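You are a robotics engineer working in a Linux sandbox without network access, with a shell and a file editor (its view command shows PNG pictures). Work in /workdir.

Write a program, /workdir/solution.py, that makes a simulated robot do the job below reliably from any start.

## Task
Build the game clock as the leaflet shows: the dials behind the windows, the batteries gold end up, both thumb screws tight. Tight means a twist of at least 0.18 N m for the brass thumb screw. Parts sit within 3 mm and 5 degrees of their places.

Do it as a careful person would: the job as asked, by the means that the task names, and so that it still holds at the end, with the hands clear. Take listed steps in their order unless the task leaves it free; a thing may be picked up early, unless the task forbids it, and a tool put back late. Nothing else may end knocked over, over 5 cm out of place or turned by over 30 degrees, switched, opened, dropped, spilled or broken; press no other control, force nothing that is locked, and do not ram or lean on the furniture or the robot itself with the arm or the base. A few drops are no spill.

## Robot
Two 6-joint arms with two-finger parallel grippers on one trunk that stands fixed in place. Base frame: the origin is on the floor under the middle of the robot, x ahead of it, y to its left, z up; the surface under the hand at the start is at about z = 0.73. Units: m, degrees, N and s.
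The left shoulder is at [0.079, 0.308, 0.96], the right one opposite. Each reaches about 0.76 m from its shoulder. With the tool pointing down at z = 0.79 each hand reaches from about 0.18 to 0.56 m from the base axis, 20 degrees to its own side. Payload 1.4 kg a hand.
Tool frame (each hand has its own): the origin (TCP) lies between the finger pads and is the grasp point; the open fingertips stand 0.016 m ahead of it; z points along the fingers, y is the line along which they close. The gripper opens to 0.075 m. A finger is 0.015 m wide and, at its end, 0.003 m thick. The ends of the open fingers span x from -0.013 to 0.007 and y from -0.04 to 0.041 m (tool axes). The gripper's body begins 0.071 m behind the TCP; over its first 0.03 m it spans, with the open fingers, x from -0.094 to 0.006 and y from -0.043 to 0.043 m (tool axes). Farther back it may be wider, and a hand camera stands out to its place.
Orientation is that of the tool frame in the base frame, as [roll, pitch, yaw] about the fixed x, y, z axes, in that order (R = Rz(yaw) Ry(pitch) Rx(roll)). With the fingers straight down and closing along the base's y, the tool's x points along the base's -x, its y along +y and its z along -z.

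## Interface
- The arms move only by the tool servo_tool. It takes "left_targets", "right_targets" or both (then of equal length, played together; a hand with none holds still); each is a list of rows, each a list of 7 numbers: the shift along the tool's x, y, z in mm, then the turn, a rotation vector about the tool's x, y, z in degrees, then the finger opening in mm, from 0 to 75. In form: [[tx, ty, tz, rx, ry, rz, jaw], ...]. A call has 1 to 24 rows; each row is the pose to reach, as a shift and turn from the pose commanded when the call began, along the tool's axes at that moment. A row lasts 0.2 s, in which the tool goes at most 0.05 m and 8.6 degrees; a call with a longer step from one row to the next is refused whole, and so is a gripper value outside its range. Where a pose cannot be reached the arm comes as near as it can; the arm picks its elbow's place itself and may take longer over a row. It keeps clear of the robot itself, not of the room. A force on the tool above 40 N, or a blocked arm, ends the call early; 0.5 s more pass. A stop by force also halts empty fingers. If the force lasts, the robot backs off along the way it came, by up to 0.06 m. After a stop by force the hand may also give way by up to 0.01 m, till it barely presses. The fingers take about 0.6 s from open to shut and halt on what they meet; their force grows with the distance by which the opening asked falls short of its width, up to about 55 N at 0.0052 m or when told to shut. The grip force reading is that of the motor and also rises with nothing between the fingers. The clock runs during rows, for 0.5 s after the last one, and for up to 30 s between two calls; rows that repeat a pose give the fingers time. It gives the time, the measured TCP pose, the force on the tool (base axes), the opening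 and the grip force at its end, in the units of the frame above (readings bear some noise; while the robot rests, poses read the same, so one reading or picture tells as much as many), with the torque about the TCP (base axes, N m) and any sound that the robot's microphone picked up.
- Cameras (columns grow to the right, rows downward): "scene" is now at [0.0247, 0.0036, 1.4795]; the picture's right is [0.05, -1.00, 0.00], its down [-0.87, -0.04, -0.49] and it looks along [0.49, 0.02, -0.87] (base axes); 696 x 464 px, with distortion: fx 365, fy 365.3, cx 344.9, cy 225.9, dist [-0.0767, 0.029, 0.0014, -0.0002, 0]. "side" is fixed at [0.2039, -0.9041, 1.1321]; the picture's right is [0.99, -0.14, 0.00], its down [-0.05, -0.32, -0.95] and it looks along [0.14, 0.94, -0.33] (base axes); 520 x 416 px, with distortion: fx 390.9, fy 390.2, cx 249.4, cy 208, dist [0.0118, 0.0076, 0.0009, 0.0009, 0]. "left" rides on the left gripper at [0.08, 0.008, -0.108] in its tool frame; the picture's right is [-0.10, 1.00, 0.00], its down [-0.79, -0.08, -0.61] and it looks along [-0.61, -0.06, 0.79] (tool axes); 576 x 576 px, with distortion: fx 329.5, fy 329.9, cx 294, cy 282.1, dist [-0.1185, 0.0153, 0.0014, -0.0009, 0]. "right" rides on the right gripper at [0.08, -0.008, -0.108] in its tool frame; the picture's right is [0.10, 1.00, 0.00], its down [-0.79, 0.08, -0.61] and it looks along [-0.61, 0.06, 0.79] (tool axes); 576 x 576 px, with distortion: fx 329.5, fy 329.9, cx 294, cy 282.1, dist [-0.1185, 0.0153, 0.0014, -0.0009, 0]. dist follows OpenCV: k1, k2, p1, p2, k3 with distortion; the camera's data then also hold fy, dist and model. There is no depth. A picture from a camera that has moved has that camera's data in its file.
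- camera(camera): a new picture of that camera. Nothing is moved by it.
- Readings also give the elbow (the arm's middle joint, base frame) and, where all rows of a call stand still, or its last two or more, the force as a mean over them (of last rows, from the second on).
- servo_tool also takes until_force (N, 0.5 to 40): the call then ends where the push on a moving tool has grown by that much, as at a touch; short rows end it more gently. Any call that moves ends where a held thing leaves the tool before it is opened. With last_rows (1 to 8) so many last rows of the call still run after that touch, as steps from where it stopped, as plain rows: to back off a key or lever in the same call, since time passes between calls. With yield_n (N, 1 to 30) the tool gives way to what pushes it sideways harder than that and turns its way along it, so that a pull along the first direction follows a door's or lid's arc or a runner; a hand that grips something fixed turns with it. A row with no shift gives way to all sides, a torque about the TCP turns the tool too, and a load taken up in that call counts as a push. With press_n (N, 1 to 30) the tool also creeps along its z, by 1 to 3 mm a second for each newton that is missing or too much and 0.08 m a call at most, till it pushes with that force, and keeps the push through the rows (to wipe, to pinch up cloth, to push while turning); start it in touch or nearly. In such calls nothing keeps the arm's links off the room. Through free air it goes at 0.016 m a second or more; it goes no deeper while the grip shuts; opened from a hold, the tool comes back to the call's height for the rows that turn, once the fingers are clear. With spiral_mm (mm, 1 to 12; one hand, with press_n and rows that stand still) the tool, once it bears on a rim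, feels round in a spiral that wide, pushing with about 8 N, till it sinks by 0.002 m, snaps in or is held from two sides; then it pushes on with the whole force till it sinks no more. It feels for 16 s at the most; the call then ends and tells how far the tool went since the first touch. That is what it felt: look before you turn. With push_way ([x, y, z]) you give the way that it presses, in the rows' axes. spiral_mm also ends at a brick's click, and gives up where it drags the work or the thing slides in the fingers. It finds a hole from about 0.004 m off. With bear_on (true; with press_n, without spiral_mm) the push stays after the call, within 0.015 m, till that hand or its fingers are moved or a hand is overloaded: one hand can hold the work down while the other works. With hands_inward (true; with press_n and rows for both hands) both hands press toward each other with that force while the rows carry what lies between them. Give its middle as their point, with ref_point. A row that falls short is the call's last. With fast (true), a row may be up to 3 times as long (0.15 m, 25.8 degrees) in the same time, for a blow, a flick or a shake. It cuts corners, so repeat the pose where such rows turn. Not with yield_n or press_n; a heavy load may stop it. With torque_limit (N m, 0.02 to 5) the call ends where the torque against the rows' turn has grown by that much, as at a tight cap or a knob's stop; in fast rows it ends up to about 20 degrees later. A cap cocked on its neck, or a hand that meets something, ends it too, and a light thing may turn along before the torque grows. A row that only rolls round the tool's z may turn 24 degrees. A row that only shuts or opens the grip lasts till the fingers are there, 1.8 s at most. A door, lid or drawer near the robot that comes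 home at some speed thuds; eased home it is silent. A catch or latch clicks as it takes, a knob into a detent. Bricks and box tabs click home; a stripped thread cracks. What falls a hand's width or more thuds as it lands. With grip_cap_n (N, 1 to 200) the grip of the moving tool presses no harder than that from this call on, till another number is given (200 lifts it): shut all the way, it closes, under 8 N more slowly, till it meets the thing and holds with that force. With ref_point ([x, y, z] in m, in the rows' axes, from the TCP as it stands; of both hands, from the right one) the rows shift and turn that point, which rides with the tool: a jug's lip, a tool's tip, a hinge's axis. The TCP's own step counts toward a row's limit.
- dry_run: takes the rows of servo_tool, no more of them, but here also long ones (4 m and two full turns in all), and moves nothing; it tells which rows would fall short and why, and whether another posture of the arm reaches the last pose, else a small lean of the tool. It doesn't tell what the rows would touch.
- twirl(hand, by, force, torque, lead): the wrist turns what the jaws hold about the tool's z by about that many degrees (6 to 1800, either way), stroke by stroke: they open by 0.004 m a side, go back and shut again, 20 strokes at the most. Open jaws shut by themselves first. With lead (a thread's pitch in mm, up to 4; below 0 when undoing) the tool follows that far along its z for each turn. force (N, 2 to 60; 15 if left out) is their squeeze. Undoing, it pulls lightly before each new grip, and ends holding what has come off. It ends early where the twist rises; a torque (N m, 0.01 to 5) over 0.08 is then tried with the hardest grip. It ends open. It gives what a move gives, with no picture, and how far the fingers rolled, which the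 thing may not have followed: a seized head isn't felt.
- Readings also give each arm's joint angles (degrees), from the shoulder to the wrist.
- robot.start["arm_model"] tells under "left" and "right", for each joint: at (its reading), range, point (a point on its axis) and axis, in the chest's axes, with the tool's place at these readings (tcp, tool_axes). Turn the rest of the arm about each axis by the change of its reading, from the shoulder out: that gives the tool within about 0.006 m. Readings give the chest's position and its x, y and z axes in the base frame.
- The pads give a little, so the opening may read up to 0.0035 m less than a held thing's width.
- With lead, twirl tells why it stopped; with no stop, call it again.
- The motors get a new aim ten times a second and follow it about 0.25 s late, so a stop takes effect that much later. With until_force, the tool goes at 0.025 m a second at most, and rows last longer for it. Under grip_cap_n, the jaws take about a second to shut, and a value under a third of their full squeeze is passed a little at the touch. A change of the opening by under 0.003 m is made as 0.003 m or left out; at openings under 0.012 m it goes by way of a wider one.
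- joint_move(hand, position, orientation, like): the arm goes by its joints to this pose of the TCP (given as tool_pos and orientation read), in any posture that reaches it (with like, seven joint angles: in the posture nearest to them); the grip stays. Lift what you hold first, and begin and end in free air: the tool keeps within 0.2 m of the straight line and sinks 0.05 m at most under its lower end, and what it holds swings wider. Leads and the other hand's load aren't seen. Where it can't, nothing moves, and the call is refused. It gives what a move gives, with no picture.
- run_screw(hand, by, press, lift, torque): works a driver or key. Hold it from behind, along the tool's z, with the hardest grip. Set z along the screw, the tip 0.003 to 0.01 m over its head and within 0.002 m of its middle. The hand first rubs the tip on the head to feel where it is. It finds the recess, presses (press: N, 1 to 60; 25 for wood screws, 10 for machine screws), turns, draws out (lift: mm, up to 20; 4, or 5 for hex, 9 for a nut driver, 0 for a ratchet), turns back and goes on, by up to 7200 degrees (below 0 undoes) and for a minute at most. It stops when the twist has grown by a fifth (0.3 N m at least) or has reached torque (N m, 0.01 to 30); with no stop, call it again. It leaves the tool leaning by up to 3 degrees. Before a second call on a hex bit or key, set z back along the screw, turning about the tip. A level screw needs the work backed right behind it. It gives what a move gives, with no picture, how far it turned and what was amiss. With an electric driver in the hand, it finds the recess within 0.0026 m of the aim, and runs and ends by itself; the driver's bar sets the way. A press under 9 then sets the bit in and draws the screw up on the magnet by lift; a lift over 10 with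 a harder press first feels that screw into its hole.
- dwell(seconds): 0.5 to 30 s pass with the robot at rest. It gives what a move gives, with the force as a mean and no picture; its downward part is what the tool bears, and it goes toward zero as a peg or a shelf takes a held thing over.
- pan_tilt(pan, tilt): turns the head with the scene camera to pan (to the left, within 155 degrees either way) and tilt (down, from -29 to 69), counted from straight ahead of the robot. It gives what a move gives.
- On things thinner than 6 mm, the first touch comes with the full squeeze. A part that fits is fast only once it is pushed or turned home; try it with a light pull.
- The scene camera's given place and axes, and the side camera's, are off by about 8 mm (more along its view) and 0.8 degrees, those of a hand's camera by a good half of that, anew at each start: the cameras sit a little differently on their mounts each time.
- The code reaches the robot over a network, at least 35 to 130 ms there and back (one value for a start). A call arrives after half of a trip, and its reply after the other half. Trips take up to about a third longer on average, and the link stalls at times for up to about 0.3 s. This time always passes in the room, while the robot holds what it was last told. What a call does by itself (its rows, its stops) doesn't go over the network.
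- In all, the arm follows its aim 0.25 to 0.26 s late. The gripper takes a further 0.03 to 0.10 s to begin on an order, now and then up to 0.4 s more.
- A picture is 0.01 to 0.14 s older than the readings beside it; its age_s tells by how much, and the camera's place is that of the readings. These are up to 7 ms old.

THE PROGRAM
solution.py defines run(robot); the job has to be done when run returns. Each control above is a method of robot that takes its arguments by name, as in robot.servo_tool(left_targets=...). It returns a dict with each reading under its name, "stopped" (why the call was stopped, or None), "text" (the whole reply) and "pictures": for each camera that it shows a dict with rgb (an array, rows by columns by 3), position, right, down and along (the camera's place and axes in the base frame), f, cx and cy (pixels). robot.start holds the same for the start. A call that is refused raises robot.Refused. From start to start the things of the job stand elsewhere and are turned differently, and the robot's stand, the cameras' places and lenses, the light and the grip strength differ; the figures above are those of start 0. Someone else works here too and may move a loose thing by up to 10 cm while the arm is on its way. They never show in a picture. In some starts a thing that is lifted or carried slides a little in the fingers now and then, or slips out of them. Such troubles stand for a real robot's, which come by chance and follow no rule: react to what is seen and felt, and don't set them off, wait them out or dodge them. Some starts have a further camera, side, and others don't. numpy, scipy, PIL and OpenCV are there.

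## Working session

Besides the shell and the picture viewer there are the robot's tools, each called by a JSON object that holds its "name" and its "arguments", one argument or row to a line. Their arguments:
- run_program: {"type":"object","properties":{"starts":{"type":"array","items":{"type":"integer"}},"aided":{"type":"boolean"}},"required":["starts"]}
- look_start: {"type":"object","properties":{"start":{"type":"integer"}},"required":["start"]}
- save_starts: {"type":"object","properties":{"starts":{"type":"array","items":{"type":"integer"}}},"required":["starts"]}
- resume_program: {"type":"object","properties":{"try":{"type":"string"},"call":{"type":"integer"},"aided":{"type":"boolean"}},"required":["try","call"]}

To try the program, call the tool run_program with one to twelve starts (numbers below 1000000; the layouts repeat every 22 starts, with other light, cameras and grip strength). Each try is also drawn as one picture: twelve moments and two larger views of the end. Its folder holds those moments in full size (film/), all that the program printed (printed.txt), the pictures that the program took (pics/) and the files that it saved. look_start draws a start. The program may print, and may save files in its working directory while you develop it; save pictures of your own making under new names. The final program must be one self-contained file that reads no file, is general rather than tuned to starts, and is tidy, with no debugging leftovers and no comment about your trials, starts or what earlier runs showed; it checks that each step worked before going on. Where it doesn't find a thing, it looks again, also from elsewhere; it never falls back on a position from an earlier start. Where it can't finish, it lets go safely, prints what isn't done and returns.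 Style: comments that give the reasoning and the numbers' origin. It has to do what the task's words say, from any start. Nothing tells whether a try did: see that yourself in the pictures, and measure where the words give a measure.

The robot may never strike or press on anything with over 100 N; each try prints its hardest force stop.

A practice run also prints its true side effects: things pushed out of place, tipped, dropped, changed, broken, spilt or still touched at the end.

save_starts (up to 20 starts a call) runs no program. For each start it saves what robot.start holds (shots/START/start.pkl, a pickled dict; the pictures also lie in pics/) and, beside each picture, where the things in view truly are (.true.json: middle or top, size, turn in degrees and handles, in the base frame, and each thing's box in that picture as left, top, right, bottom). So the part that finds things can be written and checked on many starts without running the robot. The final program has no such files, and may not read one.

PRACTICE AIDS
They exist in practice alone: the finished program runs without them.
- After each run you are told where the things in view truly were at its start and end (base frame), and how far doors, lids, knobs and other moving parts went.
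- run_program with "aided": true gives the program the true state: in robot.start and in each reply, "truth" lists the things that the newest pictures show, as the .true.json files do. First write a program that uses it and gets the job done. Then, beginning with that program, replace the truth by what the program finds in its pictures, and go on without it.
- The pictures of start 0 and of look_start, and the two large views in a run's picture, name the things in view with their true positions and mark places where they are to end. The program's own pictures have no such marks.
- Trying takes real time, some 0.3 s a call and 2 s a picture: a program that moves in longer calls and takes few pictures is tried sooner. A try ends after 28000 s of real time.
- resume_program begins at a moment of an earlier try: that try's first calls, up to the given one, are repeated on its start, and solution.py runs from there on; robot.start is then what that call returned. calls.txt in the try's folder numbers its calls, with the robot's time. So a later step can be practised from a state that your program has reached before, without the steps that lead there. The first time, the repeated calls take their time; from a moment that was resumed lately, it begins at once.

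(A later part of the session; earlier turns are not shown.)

```bash
cd /workdir; cat src/80_handling.py
```

```text
# ------------------------------------------------------------------------------- handling

# Weights in N, from how far the arm sags under them.
WEIGHTS = {"case": 7.0, "top": 1.0, "movement": 0.6, "pane": 0.5}
SWUNG = 12 * DEG  # a part that leans so much over its seat has swung round in the fingers


class Carry:
    """Carries out one Move: takes the thing up, and sets it down or into its seat."""

    def __init__(self, world, move, thing):
        self.world, self.move, self.thing, self.hand, self.arm = world, move, thing, move.hand, move.hand.arm

    def pads(self):
        return self.arm.tool() @ pose(p=PAD * Z)

    def shown(self, thing):
        return thing in self.world.things and thing.seen == self.world.pictures

    def grip(self, rise=0.0, lead=3.0):
        """The tool's pose at the thing, or above it; ahead of a rolling one by a move's time."""
        return shifted(like(self.thing.kind, self.thing.ahead(lead), self.move.start) @ self.move.approach, rise * Z)

    def approach(self):
        """Comes down on the thing in stages. Each picture shows whether it is still there, and
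        the nearer ones where it is to a fraction of a millimetre."""
        hand, thing = self.hand, self.thing
        hand.grip(self.move.opening)
        planned, sightings = self.grip(), []
        for stage in range(3):
            if stage == 0:
                high = hand.raised(self.arm.angles(self.grip(RISE)), 0.07)
                if hand.clearance(high[None])[0] < 0.01:
                    continue
                hand.travel(high)
            elif stage == 1:
                hand.travel(self.arm.angles(self.grip(RISE)))
            else:
                hand.glide(self.grip(0.012))
            belief, blocked = thing.belief, stage == 2 and self.arm.tool()[2, 3] > self.grip(0.018)[2, 3]
            if room(self.arm.q) < 8 * DEG:
                # An arm that is almost stretched may stand 6 mm from where it is read.
                thing.play = self.world.doubt(thing, spread(4, 0.5))
            hand.look()
            if blocked:
                raise Trouble(f"something is in the way above the {thing.kind}", thing)
            # The pane hardly shows edge on, but its holder does.
            sightings.append(stage > 0 and (self.shown(thing) or self.shown(thing.parent)))
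            change = gap(planned, self.grip())
            say("  look", stage, self.shown(thing), thing.hidden, change, *[thing.speed] * bool(thing.speed.any()))  # DEV
            if thing not in self.world.things or thing.belief < belief:
                raise Trouble(f"the {thing.kind} is not where it was", thing)
            if norm(change[:3]) > 8 * MM + 2 * FETCH * norm(thing.speed) or norm(change[3:]) > 8 * DEG:
                raise Trouble(f"the {thing.kind} lies otherwise than it seemed")
        if not any(sightings) and thing not in self.world.excused:
            raise Trouble(f"the {thing.kind} can't be made out from above it", thing)

    def pick(self):
        world, hand, thing, move = self.world, self.hand, self.thing, self.move
        self.approach()
        # The joints stick, so the hand lands a millimetre or two off; by much more if it meets
        # something. Across the fingers there is the most room for that.
        bias = np.zeros(6)
        for tolerance in (1.8 * MM, 2.2 * MM, 2.6 * MM, 3.2 * MM):
            hand.glide(self.grip() @ nudge(bias), 3 * MM, free=False)
            miss = gap(self.grip(lead=0.6), self.arm.tool())
            say("  miss", miss)  # DEV
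            if norm(miss[:3] * (1, 0.6, 1)) < tolerance + 0.5 * norm(thing.speed):
                break
            hand.glide(self.grip(0.012))
            bias[:3] -= 0.6 * np.clip(miss[:3], -3 * MM, 3 * MM)
        else:
            raise Trouble(f"the hand does not get down to the {thing.kind}", thing)
        hand.grip(0)
        say("  width %.1f of %.1f, %.0f N" % (self.arm.width / MM, move.width / MM, hand.reply[self.arm.name + "_grip_force"]))  # DEV
        # The pads give by up to 3.5 mm.
        if not max(move.width - 4 * MM, move.width / 3) < self.arm.width < move.width + 2.5 * MM:
            hand.grip(move.opening)
            world.unsettle(thing, spread((3, 3, 0.1), (0.1, 0.1, 5)))
            raise Trouble(f"the fingers did not close on the {thing.kind} as they should", thing)
        # The pads centre the thing and turn it flat to them; along them it stays as it was.
        pads, ideal = self.pads(), self.arm.tool() @ inv(move.tool)
        stood = like(thing.kind, thing.pose(), move.start)
        off = gap(pads, stood @ move.approach @ inv(move.tool) @ inv(ideal) @ pads) * (1, 0, 1, 0, 1, 0)
        held = pads @ nudge(off) @ inv(pads) @ ideal
        if thing.kind == "pane":
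            world.sought.discard("pane")
            world.reset(thing.parent, held @ inv(stood) @ thing.parent.pose(), spread((3, 3, 0.2), (0.2, 0.2, 3)))
        world.reset(thing, held, spread((1, 0.3, 1), (0.7, 1.5, 0.7)), self.arm, pads)
        thing.play = world.doubt(thing, spread((3, 0.1, 3), (0.3, 7, 0.3)), pads)
        hand.span, hand.balks, thing.belief = self.arm.width, 0, 4
        self.weigh(sum(WEIGHTS.get(t.kind, 0.2) for t in [thing] + world.children(thing)))
        hand.glide(shifted(self.arm.tool(), RISE * Z), 4 * MM)
        self.check_hold()

    def weigh(self, load):
        """The links bend unseen under a load, by about 0.4 degrees under the case."""
        self.world.moved(self.arm, abs(load - self.hand.load) * 8 * DEG)
        self.hand.load = load

    def check_hold(self):
        """Looks at the thing in the fingers, where it may have slid. Tells whether it showed."""
        if self.hand.lost_hold():
            raise Trouble(f"the {self.thing.kind} slipped out of the fingers")
        self.world.unsettle(self.thing, spread((0.4, 0.03, 0.4), (0.05, 0.5, 0.05)), self.pads())
        before = self.thing.local  # DEV
        self.hand.look()
        say("  hold", self.shown(self.thing), self.thing.hidden, "case", self.shown(self.world.case), gap(before, self.thing.local))  # DEV
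        return self.shown(self.thing)

    def aim(self, T):
        """The tool's pose that brings the thing to pose T."""
        return T @ inv(like(self.thing.kind, self.thing.local, inv(self.move.tool)))

    def let_go(self, parent, rise):
        hand = self.hand
        self.weigh(0)
        self.world.attach(self.thing, parent)
        hand.grip(self.move.width + NARROW)
        # A finger that lies under the thing has to be drawn out lengthwise.
        tool = self.arm.tool()
        away = shifted(tool, rise * (Z if workable(tool) else -tool[:3, 2]))
        try:
            hand.glide(away, 4 * MM, free=False)
        except Stopped:
            # The robot also stops where a finger that still brushed the thing comes off it.
            hand.glide(away, 4 * MM, free=False)

    def put(self):
        """Sets the thing down on the table, and opens only when the table bears it."""
        world, hand, thing, goal = self.world, self.hand, self.thing, self.move.goal
        hand.travel(self.arm.angles(self.aim(shifted(goal, RISE * Z))))
        self.check_hold()
        others = world.obstacles()
        if nearest(apply(goal, thing.shape.body)[None], np.zeros(len(thing.shape.body)), others, 0.01)[0] < 2 * MM:
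            raise Trouble(f"the place for the {thing.kind} is no longer free")
        hand.glide(self.aim(shifted(goal, 0.01 * Z)))
        hand.glide(self.aim(shifted(goal, -3 * MM * Z)), 2 * MM, free=False)
        if hand.load > 1:
            self.weigh(0)
            hand.glide(self.aim(shifted(goal, -3 * MM * Z)), free=False)
        say("  down", gap(self.aim(goal), self.arm.tool()))  # DEV
        if thing.pose()[2, 3] > goal[2, 3] + 7 * MM:
            raise Trouble(f"something is under the {thing.kind}")
        self.let_go(None, RISE)
        world.reset(thing, goal, spread((3, 3, 0.2), (0.3, 0.3, 4)))
        thing.failures.clear()
        if not workable(self.arm.tool()) or thing.belief < 3 and thing is not world.case:
            world.forget(thing)
        hand.look()
        say("  put", self.shown(thing), gap(goal, thing.pose()))  # DEV

    def insert(self, seat):
        """Puts the thing into its seat, and lets go once it is in."""
        world, hand, thing, case = self.world, self.hand, self.thing, self.world.case
        local, drop = seat.poses[self.move.end], seat.drop[self.move.end, self.move.grip]

        def aim(height, aside=np.zeros(3)):
            return self.aim(case.pose() @ shifted(local @ pose(about(Z, aside[2])), (*aside[:2], height)))

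        found, planned = case.seen >= world.pictures - 1, aim(0)
        for stage in range(2):
            if stage:
                hand.glide(aim(seat.mouth + 5 * MM))
            else:
                hand.travel(self.arm.angles(aim(seat.over + 8 * MM * (seat.kind != "pane"))))
            belief = case.belief
            self.check_hold()
            found = self.shown(case) or not stage and self.peek(aim(seat.over + 0.015)) or found
            # A poor fit in plain view is a warning; if it comes back, it is the light's doing.
            misfits = not self.shown(case) and not case.hidden
            if case.belief < belief or stage and (misfits or not found) and case not in world.excused:
                raise Trouble("the case is not where it was", case)
            change = gap(planned, aim(0))
            if norm(change[:3]) > 15 * MM or norm(change[3:]) > 8 * DEG:
                raise Trouble(f"the case has moved, or the {thing.kind} in the fingers")
            if not stage and norm(seat.misfit(case, thing)[:2]) > 3 * MM:
                hand.travel(self.arm.angles(aim(seat.over)))
        if thing.belief < 3:
            hand.balks += 1
            raise Trouble(f"the {thing.kind} does not look right in the fingers")
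        if not (self.peck(seat, aim, drop) and self.check_depth(seat)):
            height = seat.misfit(case, thing)[2]
            hand.glide(shifted(self.arm.tool(), max(seat.over - height, 0.01) * Z), free=False)
            raise Trouble(f"the {thing.kind} does not go in", case)
        self.let_go(case, seat.over - drop)
        seat.fill(world, thing)

    def check_depth(self, seat):
        """The hand also gets down if the thing slides or swings in it, or goes down beside the case."""
        self.check_hold()
        off = seat.misfit(self.world.case, self.thing)
        say("  depth", off)  # DEV
        return norm(off[:2]) < 5.5 * MM and off[2] < seat.inside + 2 * MM and norm(off[3:]) < SWUNG

    def peek(self, hover):
        """Looks past a thing that hides the case, from one side or the other. Tells if it showed."""
        case = self.world.case
        asides = self.arm.angles(shifted(hover, np.outer((0.07, -0.07, 0.11, -0.11), case.pose()[:3, 1])))
        for q in asides[room(asides) > 6 * DEG][:3]:
            if self.hand.route(self.arm.q, q, self.hand.burden()):
                self.hand.travel(q)
                self.check_hold()
                if self.shown(case):
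                    return True
        return False

    def peck(self, seat, aim, drop):
        """Works the thing down to the height at which it may be let go. Tells if it got there.

        Each stroke aims 8 mm past where the thing was held up, which presses with about 3 N.
        If it does not get on, it is lifted and tried again: where it landed tells how to aim
        better, and after a few tries the aim wanders outward, in case the pictures misled.
        """
        hand, level, stalls, bias = self.hand, seat.mouth, 0, np.zeros(3)
        way, reach = [], 8 * MM
        for count in range(40):
            wander = max(stalls - 3, 0) ** 0.5 * np.array(
                [0.5 * MM * np.cos(2.4 * stalls), 0.5 * MM * np.sin(2.4 * stalls), 0.15 * DEG * np.sin(stalls)])
            start = aim(level + 4 * MM, wander + bias) if stalls else self.arm.tool()
            way.append(hand.straight(start, aim(max(level - reach, drop - 3 * MM), wander + bias), 2.5 * MM))
            hand.follow(np.vstack(way), free=False)
            now = seat.misfit(self.world.case, self.thing)
            say("  peck", count, "mouth %.1f drop %.1f" % (seat.mouth / MM, drop / MM), now)  # DEV
            if hand.lost_hold():
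                break
            if now[2] < drop + 1.5 * MM or stalls >= 2 and now[2] < seat.inside:
                return True
            if now[2] < level - 3.5 * MM:
                # It has gone in, so this is where the opening is.
                way, reach, level, stalls = [], 16 * MM, now[2], 0
                bias[:2] += wander[:2]
                continue
            bias[:2] -= 0.4 * np.clip(now[:2] - wander[:2], -3 * MM, 3 * MM)
            self.world.unsettle(self.world.case, spread((0.3, 0.3, 0), (0, 0, 0.15)))
            if stalls % 4 == 1 or stalls and now[2] < level - 1.5 * MM:
                self.check_hold()
                now = seat.misfit(self.world.case, self.thing)
                if norm(now[3:]) > SWUNG:
                    break
            way, reach, level, stalls = [], 8 * MM, now[2], stalls + 1
            way.append(hand.straight(self.arm.tool(), shifted(self.arm.tool(), 5 * MM * Z)))
        return False


class Twirl:
    """Runs a thumb screw down with the fingers, stroke by stroke, and tightens it."""
    PITCH, TRAVEL = 1.0 * MM, 6.3 * MM  # from where it stands on its thread, to the top's face
    NEEDED, SCATTER = 0.18, 0.04  # N m: the task's twist, and how far a reading may be off

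    def __init__(self, world, seat, hand, tool, poses):
        self.world, self.seat, self.screw, self.hand, self.arm = world, seat, seat.thing, hand, hand.arm
        # 2 mm deeper than a pinch, so that the pads cover the whole rim.
        self.tool, self.first, self.span = shifted(tool, -2 * MM * Z), poses[0, :3, :3], (len(poses) - 1) * 15 * DEG
        self.opening = 23.6 * MM + STROKE_GAP
        self.hold = np.eye(4)  # where the fingers took hold, against where they should have
        self.idle = [0.07]  # torques read while the screw ran freely: mostly the wrist's own friction

    def aim(self, angle, rise=0.0):
        """The tool's pose so far into a stroke. The screw turns clockwise, seen from above."""
        foot = (*self.seat.local[:2, 3], self.screw.local[2, 3] + rise)
        return self.world.case.pose() @ pose(about(Z, -np.asarray(angle)) @ self.first, foot) @ self.tool

    def roll(self, start, end, **options):
        """Rolls about the screw: shut, as the fingers took hold, and 1 mm down; open, as is best."""
        angles = np.linspace(start, end, int(abs(end - start) / (7.2 * DEG)) + 2)[1:]
        tools = self.aim(angles) if self.hand.jaw else self.aim(angles, -MM) @ self.hold
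        self.hand.follow(self.arm.angles(tools), free=len(angles) > 3, **options)
        return self.hand.reply[self.arm.name + "_ft_torque"][2]

    def look(self):
        """The wrist has to circle the screw, which may drag the case along by some millimetres."""
        world, case = self.world, self.world.case
        before, belief = case.pose(), case.belief
        world.unsettle(case, spread((1.5, 1.5, 0), (0, 0, 0.8)))
        world.unsettle(self.screw, spread((0, 0, 0.3), 0))
        self.hand.look()
        say("  screw", self.screw.seen == world.pictures, case.seen == world.pictures, self.seat.misfit(case, self.screw), gap(before, case.pose())[[0, 1, 5]].round(4) * 1000, gap(self.aim(0), self.arm.tool()))  # DEV
        if case.belief < belief or norm(gap(before, case.pose())[:3]) > 0.015:
            raise Trouble("the case is not where it was", case)

    def take_hold(self):
        if norm(gap(self.aim(0), self.arm.tool())[:3]) > 3 * MM:
            self.hand.glide(self.aim(0), 3 * MM, free=False)
        self.hand.grip(0)
        if self.arm.width < 19 * MM:
            raise Trouble("the fingers missed a screw's head", self.screw)
        self.hold, self.screw.belief = inv(self.aim(0)) @ self.arm.tool(), 4

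    def firm_up(self):
        """Turns on in steps of 3 degrees. Returns the twist that was surely reached, and the turn.

        From about 0.2 N m on the case would turn with the screw, so the hand bears down with 6 N.
        """
        twists, sure, self.hand.load = [0] * 4, 0, -6
        try:
            for angle in np.arange(3 * DEG, min(self.span, 30 * DEG), 3 * DEG):
                twists.append(self.roll(angle - 3 * DEG, angle) - np.median(self.idle))
                sure = max(sure, min(twists[-2:]) - self.SCATTER, np.mean(twists[-5:]) - self.SCATTER / 2)
                if sure > self.NEEDED + 0.03:
                    break
        finally:
            self.hand.load = 0
        say("  twists " + " ".join("%.2f" % t for t in twists[4:]), "idle %.2f" % np.median(self.idle), gap(self.aim(angle), self.arm.tool()))  # DEV
        self.roll(angle, angle)
        self.world.unsettle(self.world.case, spread(0, (0, 0, angle / DEG / 5)), self.screw.pose())
        return sure, angle

    def run(self):
        """Tells whether the screw met any resistance."""
        hand, seat, screw = self.hand, self.seat, self.screw
        hand.grip(self.opening)
        hand.travel(self.arm.angles(self.aim(0, 0.025)))
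        self.look()
        hand.glide(self.aim(0, 0.012))
        self.look()
        lowest, turned, firm = seat.local[2, 3] - self.TRAVEL, 0, 0
        # Half as many turns again as it takes.
        while turned < 1.5 * 2 * np.pi * self.TRAVEL / self.PITCH and firm < 4:
            self.take_hold()
            if firm:
                twist, angle = self.firm_up()
                seat.twist = max(seat.twist, twist)
                firm = 4 if twist > self.NEEDED else firm + 1 if twist > 0.07 else 0
            else:
                try:
                    torque, angle = self.roll(0, self.span, torque_limit=0.2), self.span
                    firm = int(torque > np.median(self.idle) + 0.12)
                    self.idle += [torque] * (not firm)
                except Stopped:
                    firm, angle = 1, norm(gap(self.aim(0), self.arm.tool())[3:])
            screw.local[2, 3] = max(screw.local[2, 3] - self.PITCH * angle / (2 * np.pi), lowest)
            hand.grip(self.opening)
            turned += angle
            if firm < 4:
                self.roll(angle, 0)
                self.look()
        say("  turned %.0f" % (turned / DEG))  # DEV
        hand.glide(shifted(self.arm.tool(), 0.025 * Z), 4 * MM, free=False)
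        self.look()
        if 0.07 < seat.twist < self.NEEDED:
            raise Trouble("a screw does not get tight", screw)
        return seat.twist > 0.07
```

```bash
cd /workdir; cat src/85_job.py
```

```text
# ------------------------------------------------------------------------------------ job

class Builder:
    """Goes through the leaflet, one move at a time, and picks itself up when one goes wrong."""
    PATIENCE = 12  # moves, good or bad, that one step of the leaflet may take

    def __init__(self, robot):
        self.world = World(robot.start)
        self.hands = [Hand(robot, self.world, arm) for arm in self.world.arms]
        self.scout, self.planner = Scout(self.world, self.hands), Planner(self.world, self.hands)
        self.seats = self.planner.seats
        self.active = self.hands[0]  # the hand that moved last
        self.site = None  # where the case is to go, and the parts that are in the way there
        self.placed = False  # the case stands where it can be worked on
        self.shoves = 4  # how often a part may still be shoved before its turn
        self.closed = 0  # the number of seats that are shut in, the top's included
        self.vain = 0  # searches in a row that have found nothing

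    def use(self, hand):
        """Gives the table to one hand."""
        self.active = next(other for other in self.hands if other is not hand)
        self.active.park()
        self.active = hand
        return hand

    def todo(self):
        return [seat for seat in self.seats[self.closed:] if seat.thing is None]

    def loose(self):
        seated = [seat.thing for seat in self.seats]
        return [t for t in self.world.things if t.kind in PINCHES and t.kind != "case" and t not in seated]

    # -- finding things

    def missing(self, seats):
        """The kinds of which fewer have been seen twice than these seats need."""
        kinds = [seat.kind for seat in seats]
        known = [t.kind for t in self.loose() if (t.parent if t.kind == "pane" and not t.root() else t).belief > 1]
        cases = [self.world.case] if self.world.case else self.world.named("case")
        return {kind for kind in kinds if known.count(kind) < kinds.count(kind)} | \
            (set() if any(case.belief > 1 for case in cases) else {"case"})

    def survey(self):
        """Looks over the table with both hands in turn, until all parts are known and a further
        picture would add less than about 250 square cm."""
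        for hand in self.hands:
            hand.grip(0)
            hand.look()
        gains = [np.inf]
        for turns in range(10):
            hand = self.use(self.hands[turns % 2])
            gains += [self.scout.sweep(hand) for _ in range(4)]
            if turns and not self.missing(self.seats) and max(gains[-5], gains[-1]) < 45:
                break

    def nearest_hand(self, point):
        return min(self.hands, key=lambda hand: norm(hand.arm.base[:3, 3] - point)
                   - 0.1 * (hand is self.active) + (hand.held() is not None))

    def inspect(self, thing, **options):
        """Looks at a thing from elsewhere, with the hand that is nearer. Tells if it showed."""
        return self.scout.inspect(self.use(self.nearest_hand(thing.middle())), thing, **options)

    def seek(self, seats):
        """Looks for what these seats lack: again at all that was seen but once, and over the
        table, beginning where it has been forgotten. Tells whether all is found."""
        world, checked, sweeps = self.world, [], 0
        while (missing := self.missing(seats)) and sweeps < 18:
            world.astray = missing - {"case", "pane"}
            glimpsed = [t for t in world.children(None)
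                        if t.belief == 1 and t.kind.removesuffix(" holder") in missing and t not in checked]
            if glimpsed and len(checked) < 8:
                checked.append(glimpsed[0])
                self.inspect(glimpsed[0])
                continue
            # The hands take turns of three pictures. After one turn each, all is looked at anew.
            if sweeps == 6:
                self.scout.covered[:], self.scout.lure = 0, 1.0
            self.scout.sweep(self.use(self.hands[self.hands.index(self.active) - (sweeps % 3 == 0 < sweeps)]))
            sweeps += 1
        world.astray = set()
        return not missing

    def find(self, seats):
        self.vain = 0 if self.seek(seats) else self.vain + 1
        if self.vain:
            raise Trouble("not found: " + ", ".join(self.missing(seats)))

    def choose_case(self):
        """Settles which thing is the case, and makes sure which side its windows are on."""
        self.find([])
        case = self.world.named("case")[0]
        for _ in range(4):
            if case.facing < 3 and case in self.world.things:
                self.inspect(case)
        say("facing %.1f" % case.facing)  # DEV
        if case not in self.world.things or case.facing < 1:
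            raise Trouble("the case's windows can't be made out")
        self.world.case = case

    # -- moving things

    def carry(self, thing, plan, seat=None):
        """Makes the next move of a plan (cost, Move). Tells whether that reached the goal."""
        cost, move = plan
        if not np.isfinite(cost):
            raise Trouble(f"there is no way to bring the {thing.kind} to its place", thing)
        say(thing.kind, move.hand.arm.name, "cost %.1f" % cost, move.end, "tilt %.0f/%.0f" % tuple(angle_between(np.array([move.start @ move.tool, move.goal @ move.tool])[:, :3, 2], -Z) / DEG), "skew %.0f" % (norm(gap(move.tool, move.approach)[3:]) / DEG), "t", move.hand.reply["time_s"])  # DEV
        self.use(move.hand)
        carry = Carry(self.world, move, thing)
        if not thing.root():
            try:
                carry.pick()
            except Trouble:
                thing.failures.append(move.start @ move.approach)
                raise
        if seat and move.end is not None:
            try:
                carry.insert(seat)
            except Trouble:
                seat.failures.append(move)
                move.hand.balks += 1
                raise
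        else:
            carry.put()
        self.world.excused = []
        return move.end is not None

    def set_down(self, thing):
        """Puts what a hand holds on the table, wherever there is room."""
        anywhere = np.zeros((1, 2, len(self.planner.grips[thing.kind].tool)))
        self.carry(thing, self.planner.plan(thing, thing.pose()[None], anywhere, aside=True))

    def shove(self, thing, gone=()):
        """Pushes a stuck part elsewhere, where it has to be found anew. Tells if there is a way."""
        if not (plan := self.planner.shove(thing, gone)):
            return False
        hand, start, end = plan
        say("shove", thing.kind, hand.arm.name, np.round(thing.middle() / MM), "by", np.round((end - start)[:3, 3] / MM), "tilt %.0f" % (angle_between(start[:3, 2], -Z) / DEG))  # DEV
        before = thing.middle()
        self.use(hand).grip(0)
        hand.travel(hand.arm.angles(shifted(start, RISE * Z)))
        hand.look()
        if thing not in self.world.things or norm(thing.middle() - before) > 8 * MM:
            raise Trouble(f"the {thing.kind} is not where it was", thing)
        start, end = shifted(np.array([start, end]), thing.middle() - before)
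        hand.glide(start, 3 * MM, free=False)
        self.world.forget(thing)
        self.scout.forget(end[:3, 3], 0.12)
        hand.glide(end, 3 * MM, free=False)
        hand.glide(shifted(end, 0.15 * (start - end)[:3, 3] + RISE * Z), free=False)
        hand.look()
        return True

    def choose_site(self):
        """The case mostly stands too far out for the hands to work in it. Parts that are stuck
        for good are freed first, while there is still room round them."""
        self.seek(self.todo())
        gone = [self.world.case] + self.loose()
        for thing in self.loose():
            if self.shoves and thing.belief > 1 and self.planner.stuck(thing, gone):
                self.shoves -= 1
                if self.shove(thing, gone):
                    return
        self.site = self.planner.site(self.world.case, self.todo(), self.loose())
        self.placed = self.site is None
        say("site", self.site and (np.round(self.site[0][:2, 3], 3), round(np.arctan2(self.site[0][1, 0], self.site[0][0, 0]) / DEG), [t.kind for t in self.site[1]]), np.round(self.planner.dev, 1))  # DEV

    def move_case(self):
        """Makes one move toward that. After trouble, the site is chosen anew."""
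        case, planner, (site, blockers) = self.world.case, self.planner, self.site
        self.site = None
        if blockers:
            thing = blockers[0]
            seat = next(seat for seat in self.seats if seat.kind == thing.kind)
            if thing in self.world.things:
                self.carry(thing, planner.plan(thing, *planner.puts(thing, seat, site), [(case.shape, site)], True))
            self.site = site, blockers[1:]
        else:
            self.placed = self.carry(case, planner.plan(case, *planner.picks(case, site)))
            self.site = None if self.placed else (site, [])

    def install(self, seat):
        """Makes one move toward filling a seat."""
        self.find([seat])
        things = [t for t in self.loose() if t.kind == seat.kind]
        things = [t for t in things if t.root()] or things
        for thing in things:
            if not thing.root() and seat.holds(self.world.case, thing):
                seat.thing = thing
                return self.confirm(seat)
        plans = [self.planner.topple(t) if t.kind == "rocker" and abs(t.pose()[2, 2]) < 0.5 else
                 self.planner.plan(t, *self.planner.puts(t, seat, self.world.case.pose())) for t in things]
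        best = np.argmin([plan[0] + 3 * (t.belief < 2) for t, plan in zip(things, plans)])
        if not np.isfinite(plans[best][0]):
            if any(self.planner.stuck(thing) and self.shove(thing) for thing in things):
                return
            for thing in things:
                thing.failures.clear()
            # It may be the case's place that stands in the way.
            self.placed = self.closed > 0
        if self.carry(things[best], plans[best], seat):
            self.confirm(seat)

    def confirm(self, seat):
        """Looks whether a part sits in its seat; if not, it is a loose part again.

        The hand felt it go in, so it takes pictures from two sides to say otherwise; and two
        to outweigh one that does.
        """
        world, thing, against, good = self.world, seat.thing, 0, 0
        world.astray = {thing.kind} if thing.shape in STEMMED else set()
        for n in range(4):
            seat.fill(world, thing)
            if n:
                self.inspect(thing, distance=0.17)
            else:
                self.active.look()
            say("  seated", thing.seen == world.pictures, thing.hidden, thing.belief, seat.misfit(world.case, thing))  # DEV
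            holds = seat.holds(world.case, thing)
            against, good = against + (not holds), good + (holds and thing.seen == world.pictures)
            if good > against or against == 2 or not against and (n > (thing.shape in STEMMED) or thing.hidden):
                break
        if against > good:
            self.unseat(seat)
            raise Trouble(f"the {thing.kind} is not in its seat", thing)
        if thing.parent is None:
            seat.fill(world, thing)
        thing.play, thing.belief, world.astray = None, 4, set()
        if all(other.kind != seat.kind for other in self.todo()):
            world.sought.discard(seat.kind)
            for spare in [t for t in self.loose() if t.kind == seat.kind]:
                world.forget(spare)
        if seat.kind == "top":
            self.close_case(seat)

    def unseat(self, seat):
        self.world.attach(seat.thing, None)
        self.world.sought.add(seat.kind)
        seat.thing = None

    def close_case(self, seat):
        """From here on the case and its top are one thing, and nothing inside shows."""
        world, case = self.world, self.world.case
        for thing in world.children(case):
            world.forget(thing)
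        case.kind, case.shape = "closed case", SHAPES["closed case"]
        world.sought = world.sought - {"case"} | {"closed case"}
        self.closed = self.seats.index(seat) + 1

    def tighten(self, seat):
        hand, tool, poses = self.planner.stroke(seat.thing)
        say("twirl", hand.arm.name, "tilt %.0f" % (angle_between(tool[:3, 2], -Z) / DEG), "stroke", 15 * len(poses) - 15, "t", hand.reply["time_s"])  # DEV
        screw = seat.thing
        if not Twirl(self.world, seat, self.use(hand), tool, poses).run():
            # It has not caught its thread, so it is taken out and set in again.
            seat.fill(self.world, screw)
            self.unseat(seat)
            self.carry(screw, self.planner.plan(screw, *self.planner.puts(screw, seat, self.world.case.pose())), seat)

    # -- when something goes wrong

    def recover(self, suspect):
        """Backs off, and finds out where the suspected thing, or one that fell, is now."""
        world, hand = self.world, self.active
        world.excused, world.astray = [], set()
        if hand.lost_hold():
            suspect, hand.load = hand.held(), 0
            print(f"The {suspect.kind} was dropped.")
            self.scout.forget(suspect.middle(), 0.25)
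            if suspect is world.case:
                world.reset(suspect, pose(suspect.pose()[:3, :3], (*suspect.pose()[:2, 3], TABLE)), spread(10, 3))
                suspect.belief = 1
            else:
                world.forget(suspect)
        if not hand.held() and hand.arm.width > hand.jaw + 2 * MM:
            hand.grip(hand.arm.width + NARROW)
        if hand.arm.tool()[2, 3] < TABLE + 0.2:
            hand.rise(0.07)
        if suspect is not None and not suspect.root():
            self.scout.forget(suspect.middle(), 0.15)
            if suspect.kind == "pane" and suspect in world.things:
                suspect = suspect.parent
            before = suspect.pose()
            for _ in range(2):
                if suspect not in world.things or self.inspect(suspect):
                    if norm(gap(before, suspect.pose())[:3]) < 4 * MM:
                        world.excused = [suspect] + world.children(suspect)
                    break
            else:
                suspect.belief = min(suspect.belief, 1) - 1
                if suspect.parent is None and suspect is not world.case:
                    world.forget(suspect)

    # -- the whole job

    def next_step(self):
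        """The name of the first step that is still to do, and a function that makes one move of it."""
        world = self.world
        if world.case is None:
            return "finding the case", self.choose_case
        todo, held = self.todo(), self.active.held()
        # A part that will not go in may sit otherwise in the fingers than it seems to.
        if held and (not (self.placed and todo and held.kind == todo[0].kind)
                     or self.active.balks > 1 and held.kind != "pane"):
            return f"putting down the {held.kind}", lambda: self.set_down(held)
        if world.case.belief < 2:
            return "finding the case", lambda: self.find([])
        for seat in self.seats[self.closed:]:
            if seat.thing and seat.thing.belief <= 0 and not held and seat.twist < Twirl.NEEDED:
                return f"checking the {seat.kind}", lambda: self.confirm(seat)
        if not self.placed:
            return ("moving the case", self.move_case) if self.site else ("choosing its place", self.choose_site)
        if todo:
            return f"the {todo[0].kind} (part {self.seats.index(todo[0]) + 1})", lambda: self.install(todo[0])
        for seat in self.seats[-2:]:
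            if seat.twist < Twirl.NEEDED:
                return f"tightening screw {self.seats.index(seat) - 8}", lambda: self.tighten(seat)
        return None, None

    def build(self):
        tries = {}
        while (step := self.next_step())[0]:
            name, move = step
            tries[name] = tries.get(name, 0) + 1
            if tries[name] > self.PATIENCE or self.vain > 3:
                print(f"Giving up on {name}.")
                return
            self.mark(name)  # DEV
            self.attempt(move)

    def attempt(self, move):
        """Makes a move; after trouble it recovers, and from trouble in that as well."""
        for _ in range(3):
            try:
                return move()
            except (Trouble, ValueError, LookupError) as trouble:
                # Numbers that make no sense come from a wrong belief too; a fresh look mends both.
                print(f"Trouble: {trouble}.")
                if not isinstance(trouble, Trouble): __import__("traceback").print_exc(file=__import__("sys").stdout); print("CRASH")  # DEV
                move = lambda suspect=getattr(trouble, "thing", None): self.recover(suspect)

    def finish(self):
        """Puts down what is held, takes the hands clear and says how things stand."""
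        for hand in self.hands:
            if hand.held():
                self.attempt(lambda: self.set_down(hand.held()))
        for hand in sorted(self.hands, key=lambda hand: hand is not self.active):
            self.active = hand
            self.attempt(hand.park)
        undone = [f"the {seat.kind} is not in" for seat in self.todo()]
        undone += ["a screw is not tight" for seat in self.seats[-2:] if seat.thing and seat.twist < Twirl.NEEDED]
        twists = " and ".join(f"{seat.twist:.2f}" for seat in self.seats[-2:])
        print("Not done: " + "; ".join(undone) if undone else f"The clock is built; its screws took over {twists} N m.")

    def mark(self, *a):  # DEV
        pass  # DEV


def run(robot):
    builder = Builder(robot)
    builder.attempt(builder.survey)
    builder.build()
    builder.finish()
```

```bash
cd /workdir; cat src/60_motion.py; cat src/70_grips.py
```

```text
# ----------------------------------------------------------------------------- collisions

def shut_hand():
    """The hand as spheres (x, y, z, radius) in the tool frame, the fingers as points; and the
    side to which each moves when the hand opens."""
    points = []
    for z in np.array([16, 12, 8, 4, 0, -6, -12, -20, -28, -35, -46, -52, -62]) * MM:
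        far, thick = finger(z)
        count = int((FINGER_NEAR - far) / (5 * MM if z > -0.015 else 10 * MM)) + 2
        points.append(grid(np.linspace(far, FINGER_NEAR, count), (-thick, -1e-6, 1e-6, thick), [z], [0]))
    # Body, motor, and the camera on its stalk; each a few mm larger than it is.
    body = grid(np.linspace(-82, -5, 5), np.linspace(-36, 36, 5), [-85], [17])
    rest = [(-44, 0, -110, 37), (-44, 0, -140, 37), (-44, 0, -166, 42), (-85, 0, -100, 17),
            (90, 0, -120, 19), (55, 0, -125, 18), (20, 0, -120, 20)]
    spheres = np.vstack(points + [body * MM, np.array(rest) * MM])
    return spheres[:, :3], spheres[:, 3], np.outer(np.sign(spheres[:, 1]) * (spheres[:, 3] == 0), Y)


HAND, HAND_RADII, HAND_SIDES = shut_hand()


def hand_points(width):
    return HAND + np.multiply.outer(np.divide(width, 2), HAND_SIDES)


def arm_spheres(frames):
    """The motor that stands out from the wrist, then upper arm and forearm, as spheres:
    centres (..., n, 3) and radii."""
    joints = [F[..., :3, 3] for F in frames]
    share = np.linspace(0, 1, 6)[:, None]
    links = [joints[j][..., None, :] * (1 - share) + joints[j + 1][..., None, :] * share for j in (1, 2)]
    centres = np.concatenate([apply(frames[4], [(0.072, 0, 0)])] + links, -2)
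    return centres, np.r_[0.042, np.tile(np.linspace(0.048, 0.056, 6), 2)]


def nearest(points, radii, scene, cap):
    """For each row of spheres (n, m, 3): its least distance from (shape, pose) pairs, up to cap."""
    least = np.full(len(points), cap)
    for shape, T in scene:
        rows, cols = np.nonzero(norm(points - apply(T, shape.middle)) < shape.radius + radii + cap)
        local = apply(inv(T), points[rows, cols])
        near = (np.abs(local - shape.middle) - (shape.high - shape.middle)).max(-1) < radii[cols] + cap
        np.minimum.at(least, rows[near], shape.distance(local[near]) - radii[cols[near]])
    return least


# The slab that the arms stand on and their feet, as far out as dry_run finds the robot's body.
STAND = Shape([box("dark", (-300, 158), (-520, 520), (700, 905))]
              + both(lambda s: [rod("dark", 105, (905, 1000), (60, s * 300))]))


class Hand:
    """Moves one arm, and knows what is in its way."""
    # Friction holds each joint back by about this much; both ways are learnt as it moves.
    BAND = np.array([0.25, 0.8, 0.55, 0.5, 0.45, 0.35]) * DEG
    STIFFNESS = np.array([80, 80, 80, 30, 10, 10.0])  # N m / rad, from the sag under the case

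    def __init__(self, robot, world, arm):
        self.robot, self.world, self.arm = robot, world, arm
        self.other = next(a for a in world.arms if a is not arm)
        self.lag = np.array([-self.BAND, self.BAND])
        self.jaw, self.load, self.home = arm.width, 0.0, arm.q.copy()
        self.span = 0.0  # the opening that was read when it gripped what it holds
        self.balks = 0  # how often that has failed to go into its seat since
        self.reply = robot.start
        self.sync()

    def held(self):
        return next(iter(self.world.children(self.arm)), None)

    def lost_hold(self):
        """The fingers have closed further, to under half: what they held is gone."""
        return self.held() is not None and self.arm.width < self.span / 2

    # -- what is in the way

    def spheres(self, arm, q, width, carried=None):
        frames = arm.frames(q)
        load = apply(carried[1], carried[0].body) if carried else np.zeros((0, 3))
        centres, radii = arm_spheres(frames)
        points = apply(frames[-1], hand_points(width)), apply(frames[-1], load), centres
        return np.concatenate(points, -2), np.r_[HAND_RADII, np.zeros(len(load)), radii]

    def clearance(self, q, width=None, carried=None, scene=None, cap=0.03, alone=False):
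        """The least distance from the surroundings, up to cap, at each of the postures q.

        carried: (shape, pose in the tool) of what the hand holds. scene: (shape, pose) pairs.
        alone: as if the other arm were parked.
        """
        world = self.world
        if scene is None:
            scene = world.obstacles()
        reached, q = room(q) > 0, np.nan_to_num(q)
        points, radii = self.spheres(self.arm, q, self.jaw if width is None else width, carried)
        height = points[..., 2] - TABLE - radii
        aside = np.maximum(world.ground.at(world.ground.free, points) - radii, height - 0.3)
        walls = world.ground.at(world.ground.room, points) - radii
        # The fingertips may come as near to the table as a low part needs them to.
        least = np.minimum(np.min([height + 3 * MM * (radii == 0), aside, walls], (0, 2)),
                           nearest(points, radii, scene, cap))
        least = np.minimum(least, nearest(points[:, :-12], radii[:-12], [(STAND, np.eye(4))], cap))
        if carried:
            # A load stays above the table, in case it slips out.
            middle = apply(self.arm.tool(q) @ carried[1], carried[0].middle)
            least = np.minimum(least, np.maximum(world.ground.at(world.ground.inside, middle) / 2, 7 * MM))
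        if not alone:
            theirs, sizes = self.spheres(self.other, self.other.q, self.other.width)
            # Every fifth point will do, with 15 mm to spare.
            a, b = (np.flatnonzero((r > 0) | (np.arange(len(r)) % 5 == 0)) for r in (radii, sizes))
            apart = norm(points[:, a, None] - theirs[b]) - radii[a, None] - sizes[b] - 0.015
            least = np.minimum(least, apart.min((1, 2)))
        return np.where(reached, least, -1)

    def burden(self):
        thing = self.held()
        return thing and (thing.shape, thing.local)

    # -- moving

    def take(self, reply):
        """Takes in the readings of a reply."""
        for arm in self.world.arms:
            before = arm.q
            arm.read(reply)
            self.world.moved(arm, norm(arm.q - before))
        self.reply = reply
        self.world.tick(reply["time_s"])
        self.log("read", reply)  # DEV

    def command(self, q):
        """Commands a posture near by outright. Tells whether the robot took that.

        Rows count from the last command, which is never told; and the robot cuts a command
        short without a word where the arm is nearly stretched.
        """
        name, T = self.arm.name, chain(self.arm.base, q)[-1]
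        angles = Rotation.from_matrix(T[:3, :3]).as_euler("xyz", degrees=True)
        try:
            self.take(self.robot.joint_move(hand=name, position=T[:3, 3].tolist(), orientation=angles.tolist(),
                                            like=list(self.reply[name + "_joint angles"])))
        except self.robot.Refused:
            say("  refused", __import__("sys").exc_info()[1])  # DEV
            return False
        self.aim = q
        return True

    def sync(self):
        """Commands the posture that is read or, close to the robot's body, one nearer to home."""
        self.push = np.zeros(6)
        if not any(self.command(self.arm.q + share * (self.home - self.arm.q)) for share in (0, 0.05, 0.15, 0.4)):
            raise Trouble(f"the {self.arm.name} arm is stuck")

    def send(self, aims, **options):
        """Commands these joint angles in turn, a row each, as poses of the tool."""
        rows = [self.aim]
        for aim in aims:
            step = gap(*chain(self.arm.base, np.array([rows[-1], aim]))[-1])
            count = int(max(norm(step[:3]) / 0.04, norm(step[3:]) / (7.5 * DEG))) + 1
            rows += list(np.linspace(rows[-1], aim, count + 1)[1:])
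        for first in range(0, len(rows) - 1, 24):
            part = np.array(rows[first:first + 25])
            poses = chain(self.arm.base, part)[-1]
            targets = np.c_[gap(poses[0], poses[1:]) / np.repeat((MM, DEG), 3),
                            np.full(len(part) - 1, min(self.jaw / MM, 75))]
            self.aim = part[-1]
            try:
                self.take(self.robot.servo_tool(**{self.arm.name + "_targets": targets.tolist()}, **options))
                reason = self.reply["stopped"] or "out of reach" * ("out of reach" in self.reply["text"])
            except self.robot.Refused as refusal:
                reason = str(refusal)
            if reason:
                self.sync()
                raise Stopped(f"the {self.arm.name} arm was stopped: {reason}")

    def follow(self, path, free=True, **options):
        """Takes the motors along a path, aiming ahead by friction's lag and the load's sag.

        Returns how far the joints ended short. In free air the lags are corrected by that.
        """
        path, pushes, last = np.array(path), [], self.arm.q
        if room(path).min() < -DEG:
            raise Trouble(f"a move is out of the {self.arm.name} arm's reach")
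        for q in path:
            self.push = np.clip(self.push + (q - last) / (0.1 * DEG), -1, 1)
            pushes.append(self.push)
            last = q
        frames = chain(self.arm.base, path)
        sag = levers(frames, frames[-1][:, :3, 3], -Z * self.load) / self.STIFFNESS
        lags = self.lag.mean(0) + np.array(pushes) * np.diff(self.lag, axis=0) / 2
        # The shoulder's friction grows with its load: by half of the usual for each 0.25 m.
        lags[:, 1] *= 0.3 + 0.6 * self.arm.lever(path)[:, 1]
        aims = path - sag + lags
        self.send(list(aims) + [aims[-1]], **options)
        short = path[-1] - self.arm.q
        self.arm.side = np.where(np.abs(self.push) > 0.99, self.push, self.arm.side)
        if free:
            self.learn(short)
        self.log("follow", path[-1], self.aim, self.push, self.arm.q, self.load, free)  # DEV
        return short

    def learn(self, short, gain=0.35):
        self.lag += gain * np.clip(short, -DEG, DEG) * (np.outer((-1, 1), self.push) > 0.99)

    def grip(self, width):
        """Opens or shuts the fingers; the arm keeps its aim."""
        if abs(width - self.jaw) > 0.5 * MM:
            self.jaw = width
            self.send([self.aim] * 2)

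    def straight(self, start, end, step=4 * MM):
        """Motor angles along a straight line of the tool, between two true poses."""
        way = gap(start, end)
        count = int(max(norm(way[:3]) / step, norm(way[3:]) / (step * 5))) + 1
        return self.arm.angles(start @ nudge(np.outer(np.arange(1, count + 1) / count, way)), self.arm.side)

    def glide(self, end, step=6 * MM, free=True):
        """Moves the tool straight to a true pose."""
        return self.follow(self.straight(self.arm.tool(), end, step), free)

    def raised(self, q, lift):
        """A posture with the hand about so much higher: straight up if possible, else by
        leaning the upper arm back, which always is."""
        T = self.arm.tool(q)
        inward = unit((self.arm.base[:3, 3] - T[:3, 3]) * (1, 1, 0))
        for slant in (0, 0.5, 1):
            higher = self.arm.angles(shifted(T, lift * (Z + slant * inward)))
            if room(higher) > 2 * DEG:
                return higher
        return q - np.eye(6)[1] * lift / norm((T[:3, 3] - self.arm.base[:3, 3])[:2])

    def route(self, start, goal, carried):
        """Corner postures of a free way between two postures, or None.

        If it can, the way keeps 25 mm clear, except near its ends, where it may begin as tight
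        as the ends themselves; and it passes above the tallest part (0.11 m), since someone
        may have moved one.
        """
        ends = self.clearance(np.array([start, goal]), carried=carried)
        tips = self.arm.tool(np.array([start, goal]))[:, :3, 3]
        known = {}

        def clear(a, b, floor, margin):
            q = np.linspace(a, b, int(np.abs(b - a).max() / (2.5 * DEG)) + 3)
            away = self.arm.tool(q)[:, None, :3, 3] - tips
            if ((away[..., 2] < 0.8 * norm(away[..., :2]) - 0.02).all(1) & (away[:, 0, 2] + tips[0, 2] < floor)).any():
                return False
            if (key := a.tobytes() + b.tobytes()) not in known:
                known[key] = self.clearance(q, carried=carried)
            need = np.minimum((np.minimum(ends, 0.4 * margin) + 8 * margin * norm(away)).min(1), margin)
            return (known[key] > need - 2 * MM).all()

        lifts = (0, 0.04, 0.09, 0.14, 0.2)
        ups, downs = ([self.raised(q, lift) if lift else q for lift in lifts] for q in (start, goal))
        for rule in ((TABLE + 0.13, 0.025), (TABLE + 0.13, 0.012), (0, 0.012), (0, 0.006)):
            for i, j in sorted(np.ndindex(5, 5), key=lambda ij: sum(ij) + 0.1 * max(ij)):
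                corners = [start, ups[i], downs[j], goal]
                if all(clear(*corners[k:k + 2], *rule) for k in (1, 0, 2)):
                    return corners[1 + (i == 0):3] + [goal] * (j > 0)
        return None

    def travel(self, goal):
        """Goes to a posture by a free way, easing into each corner."""
        if room(goal) < 0:
            raise Trouble(f"a place is out of the {self.arm.name} arm's reach")
        corners = self.route(self.arm.q, goal, self.burden())
        if corners is None:
            raise Trouble(f"the {self.arm.name} arm finds no free way")
        path = [self.arm.q]
        for corner in corners:
            poses = self.arm.tool(np.linspace(path[-1], corner, 9))
            steps = gap(poses[:-1], poses[1:])
            pace = 0.6 if self.load > 3 else 1
            count = int(max(norm(steps[:, :3]).sum() / 0.03, norm(steps[:, 3:]).sum() / (6 * DEG)) / pace) + 3
            ease = np.interp(np.arange(1, count + 1), np.arange(count + 1), np.r_[0, np.cumsum(
                np.minimum(np.minimum(np.arange(1, count + 1), np.arange(count, 0, -1)), 3))])
            path += list(path[-1] + np.outer(ease / ease[-1], corner - path[-1]))
        self.follow(path[1:], free=False)
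        before = self.arm.tool()  # DEV
        if not self.command(self.aim):
            self.sync()
        if norm(gap(before, self.arm.tool())[:3]) > 2 * MM: say("  anchor", gap(before, self.arm.tool()))  # DEV
        if np.abs(goal - self.arm.q).max() > 4 * DEG:
            self.sync()
            raise Trouble(f"the {self.arm.name} arm did not get where it was sent")

    def rise(self, lift):
        """Backs off upward, as the hand came."""
        self.follow(np.linspace(self.arm.q, self.raised(self.arm.q, lift), int(lift / 0.01) + 2)[1:], free=False)

    def park(self):
        """Takes the arm out of the way: drawn in, high, and as far to its side as there is room.
        With a load it stays out over the table."""
        rests = np.array([(np.sign(self.arm.base[1, 3]) * aside, *bends, 0, 0) for aside in (45, 30, 15, 0)
                          for bends in [(0, 10, -25), (15, -5, -25)] * bool(self.held()) or [(-15, 5, -10)]]) * DEG
        rest = rests[np.argmax(np.minimum(self.clearance(rests, carried=self.burden(), alone=True), 0.028))]
        if np.abs(self.arm.q - rest).max() > 5 * DEG:
            self.travel(rest)

    def look(self):
        picture = self.robot.camera(camera=self.arm.name)["pictures"][self.arm.name]
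        self.log("look", picture)  # DEV
        return self.world.digest(self.arm, picture)

    def log(self, *a):  # DEV
        pass  # DEV
# ------------------------------------------------------------------------ grips and seats

# Where each kind may be pinched: a point on it (mm), the line of closing, the width there (mm)
# and what speaks against that place. The later ones serve when a part has fallen over.
ROUGH = 5  # such a pinch is only good for fetching a part from a tight corner or from far out
PINCHES = {
    "case": [((0, 0, 86), X, 12, 0)] + [((0, y, z), Y, 6, z - 96) for y in (-33, 33) for z in (97, 99.5)],
    "pane": [((x, 0, 79), Y, 3, abs(x) / 100) for x in (-74, -40, 0, 40, 74)],
    "movement": [((0, 10, 70.5), X, 13.8, 0), ((0, 10, 70.5), Y, 9.8, 0.3), ((0, 0, 54), Y, 29.6, 1),
                 ((-22, 0, 54), Y, 29.6, 1), ((22, 0, 54), Y, 29.6, 1), ((0, 0, 32), X, 64, 2)],
    "battery": [((0, 0, 44), Y, 13.6, 0), ((0, 0, 25), Y, 13.6, 1)],
    "rocker": [((x, 0, z), line, width, abs(x) / 60) for x in (-36, -18, 18, 36)
               for z, line, width in ((5, Y, 12.2), (4, Z, 8))],
    "top": [((0, 0, 19), Y, 13, 0), ((0, 0, 19), X, 34, 0.3)] + both(lambda s: [((s * 43, 0, 23), X, 16.2, ROUGH)]),
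    "black plunger": [((0, 0, 34), Y, 23.8, 0), ((0, -10, 32.7), Z, 11.5, ROUGH)],
    "white plunger": [((0, 0, 34), Y, 23.8, 0), ((0, -10, 32.7), Z, 11.5, ROUGH)],
    "screw": [((0, 0, 26), Y, 23.6, 0), ((0, -12, 26), Z, 10, ROUGH)],
}
PAD = 12 * MM  # the point of the tool's z, 4 mm behind the fingertips, that goes to a pinch
# How the fingers may lean at a pinch; 55 degrees is as far as the camera stays off the table.
TILTS = np.r_[np.arange(-18, 18) * 10, -55, 55] * DEG
WIDE, NARROW = 16 * MM, 7 * MM  # how much wider than the part the fingers come and leave


class Grips:
    """All grips of a kind: the tool's pose on the part, the width, and a cost; and the pose and
    the opening with which the tool comes to it.

    The pane often stands too far out for fingers that are square to it. Fingers that come
    askew turn it, with its light holder, as they shut; 30 degrees would be out of place.
    """

    def __init__(self, kind):
        rows = []
        skews = np.array([0, -11, 11, -22, 22] if kind == "pane" else [0]) * DEG
        for point, line, width, cost in PINCHES[kind]:
            point, width = np.array(point) * MM, width * MM
            # The fingers may stay a little short; but a bush is so low that they would squeeze it out.
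            backs = np.array([-2.5] if (kind, cost) == ("top", ROUGH) else [0, 2.5]) * MM
            # A round part looks the same from the other side, so one side will do for it.
            for y in (line,) if kind in ROUND and line is Y else (line, -line):
                z = -Z if line is not Z else Y
                for tilt, back, skew in grid(TILTS, backs, skews):
                    T = pose(np.c_[np.cross(y, z), y, z] @ about(Y, tilt)) @ pose(p=-(PAD + back) * Z)
                    rows.append((shifted(T, point), width, cost + back / (5 * MM) + abs(skew) / (7 * DEG),
                                 pose(about(Z, skew), point) @ T, width + WIDE + 0.04 * abs(skew)))
        tool, width, cost, approach, opening = map(np.array, zip(*rows))
        free = np.min([nearest(apply(T, hand_points(w)), HAND_RADII, [(SHAPES[kind], np.eye(4))], 2 * MM)
                       for T, w in ((tool, width + NARROW), (approach, opening))], 0) > MM
        if kind in ROUND:
            # The camera, which sits about here in the tool, should see how it leans in the fingers.
            cost += 1.5 * (angle_between(tool[:, :3, :3] @ (0.08, 0, -0.12), Z) < END_ON)
        self.tool, self.width, self.cost, self.approach, self.opening = (
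            a[free] for a in (tool, width, cost, approach, opening))


def workable(tools):
    """Grips that can come and go straight up: closing about level, fingers not level."""
    return (np.abs(tools[..., 2, 1]) < 0.48) & (tools[..., 2, 2] < -0.3)


class Seat:
    """A part's place in the case, and heights of its foot on the way there (mm): inside, where
    it can only slide on down; mouth, where it meets the tight opening; over, clear of all."""

    def __init__(self, kind, x, y, z, inside, mouth, over):
        self.kind, self.local, self.thing = kind, pose(p=np.array([x, y, z]) * MM), None
        self.inside, self.mouth, self.over = ((height - z) * MM for height in (inside, mouth, over))
        self.poses = alike(kind, self.local)
        self.drop = self.cost = None
        self.failures = []  # the moves to it that went wrong
        self.twist = 0.0  # of a screw, as measured (N m)

    def misfit(self, case, thing):
        """How far a thing is from this seat: shift and turn in the case's axes."""
        return gap(self.local, like(self.kind, inv(case.pose()) @ thing.pose(), self.local))

    def holds(self, case, thing):
        """Whether a thing is seen to sit here. Pictures are good to about 3 mm, and a thing that
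        is held up stands too high or leans. Little shows of one that sits deep."""
        off = self.misfit(case, thing) / max(self.mouth / 0.025, 1)
        return thing.belief > 0 and norm(off[:2]) < 5 * MM and off[2] < 4 * MM and norm(off[3:]) < 5 * DEG

    def fill(self, world, thing):
        """Takes a thing as sitting here, until a picture shows it otherwise."""
        world.reset(thing, world.case.pose() @ self.local, spread((0.5, 0.5, 1), 0.7), world.case)
        thing.play, thing.belief, self.thing = world.doubt(thing, spread((3, 3, 5), 5)), 2, thing

    def prepare(self, grips, scene):
        """How far above the seat each grip has to let go, so that the fingers clear the scene."""
        tools = self.poses[:, None] @ grips.tool
        widths = np.broadcast_to(grips.width + NARROW, tools.shape[:2])
        self.drop = np.full(tools.shape[:2], np.inf)
        left = workable(tools) & (np.abs(tools[..., 2, 1]) < 0.01) & (grips.cost < ROUGH)
        for drop in np.linspace(0, self.inside, int(self.inside / (3 * MM)) + 2):
            points = apply(shifted(tools[left], drop * Z), hand_points(widths[left]))
            free = nearest(points, HAND_RADII, scene, 3 * MM) > 2 * MM
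            self.drop[left] = np.where(free, drop, np.inf)
            left[left] = ~free
        self.cost = self.drop / 0.03 + (angle_between(tools[..., :3, 2], -Z) / (45 * DEG)) ** 2


def seats(grips):
    """The leaflet's steps 2 to 6. Seen from the windows, -x is on the left."""
    steps = [Seat("pane", 0, -28, 12, 50, 104, 112),
             *both(lambda s: [Seat("movement", s * 43, -10, 16, 40, 74, 112)]),
             Seat("rocker", 0, 0, 92, 97.5, 102, 112),
             *both(lambda s: [Seat("battery", s * 43, 19.3, 46, 67, 74, 112)]),
             Seat("top", 0, 0, 98, 101, 104, 116),
             Seat("black plunger", -43, 0, 100, 108, 118.7, 134),
             Seat("white plunger", 43, 0, 100, 108, 118.7, 134),
             *both(lambda s: [Seat("screw", s * 95, 0, 101.5, 105, 110.4, 122)])]
    for i, seat in enumerate(steps):
        seat.prepare(grips[seat.kind], [(SHAPES["case"], np.eye(4))] + [(SHAPES[s.kind], s.local) for s in steps[:i]])
    return steps
```

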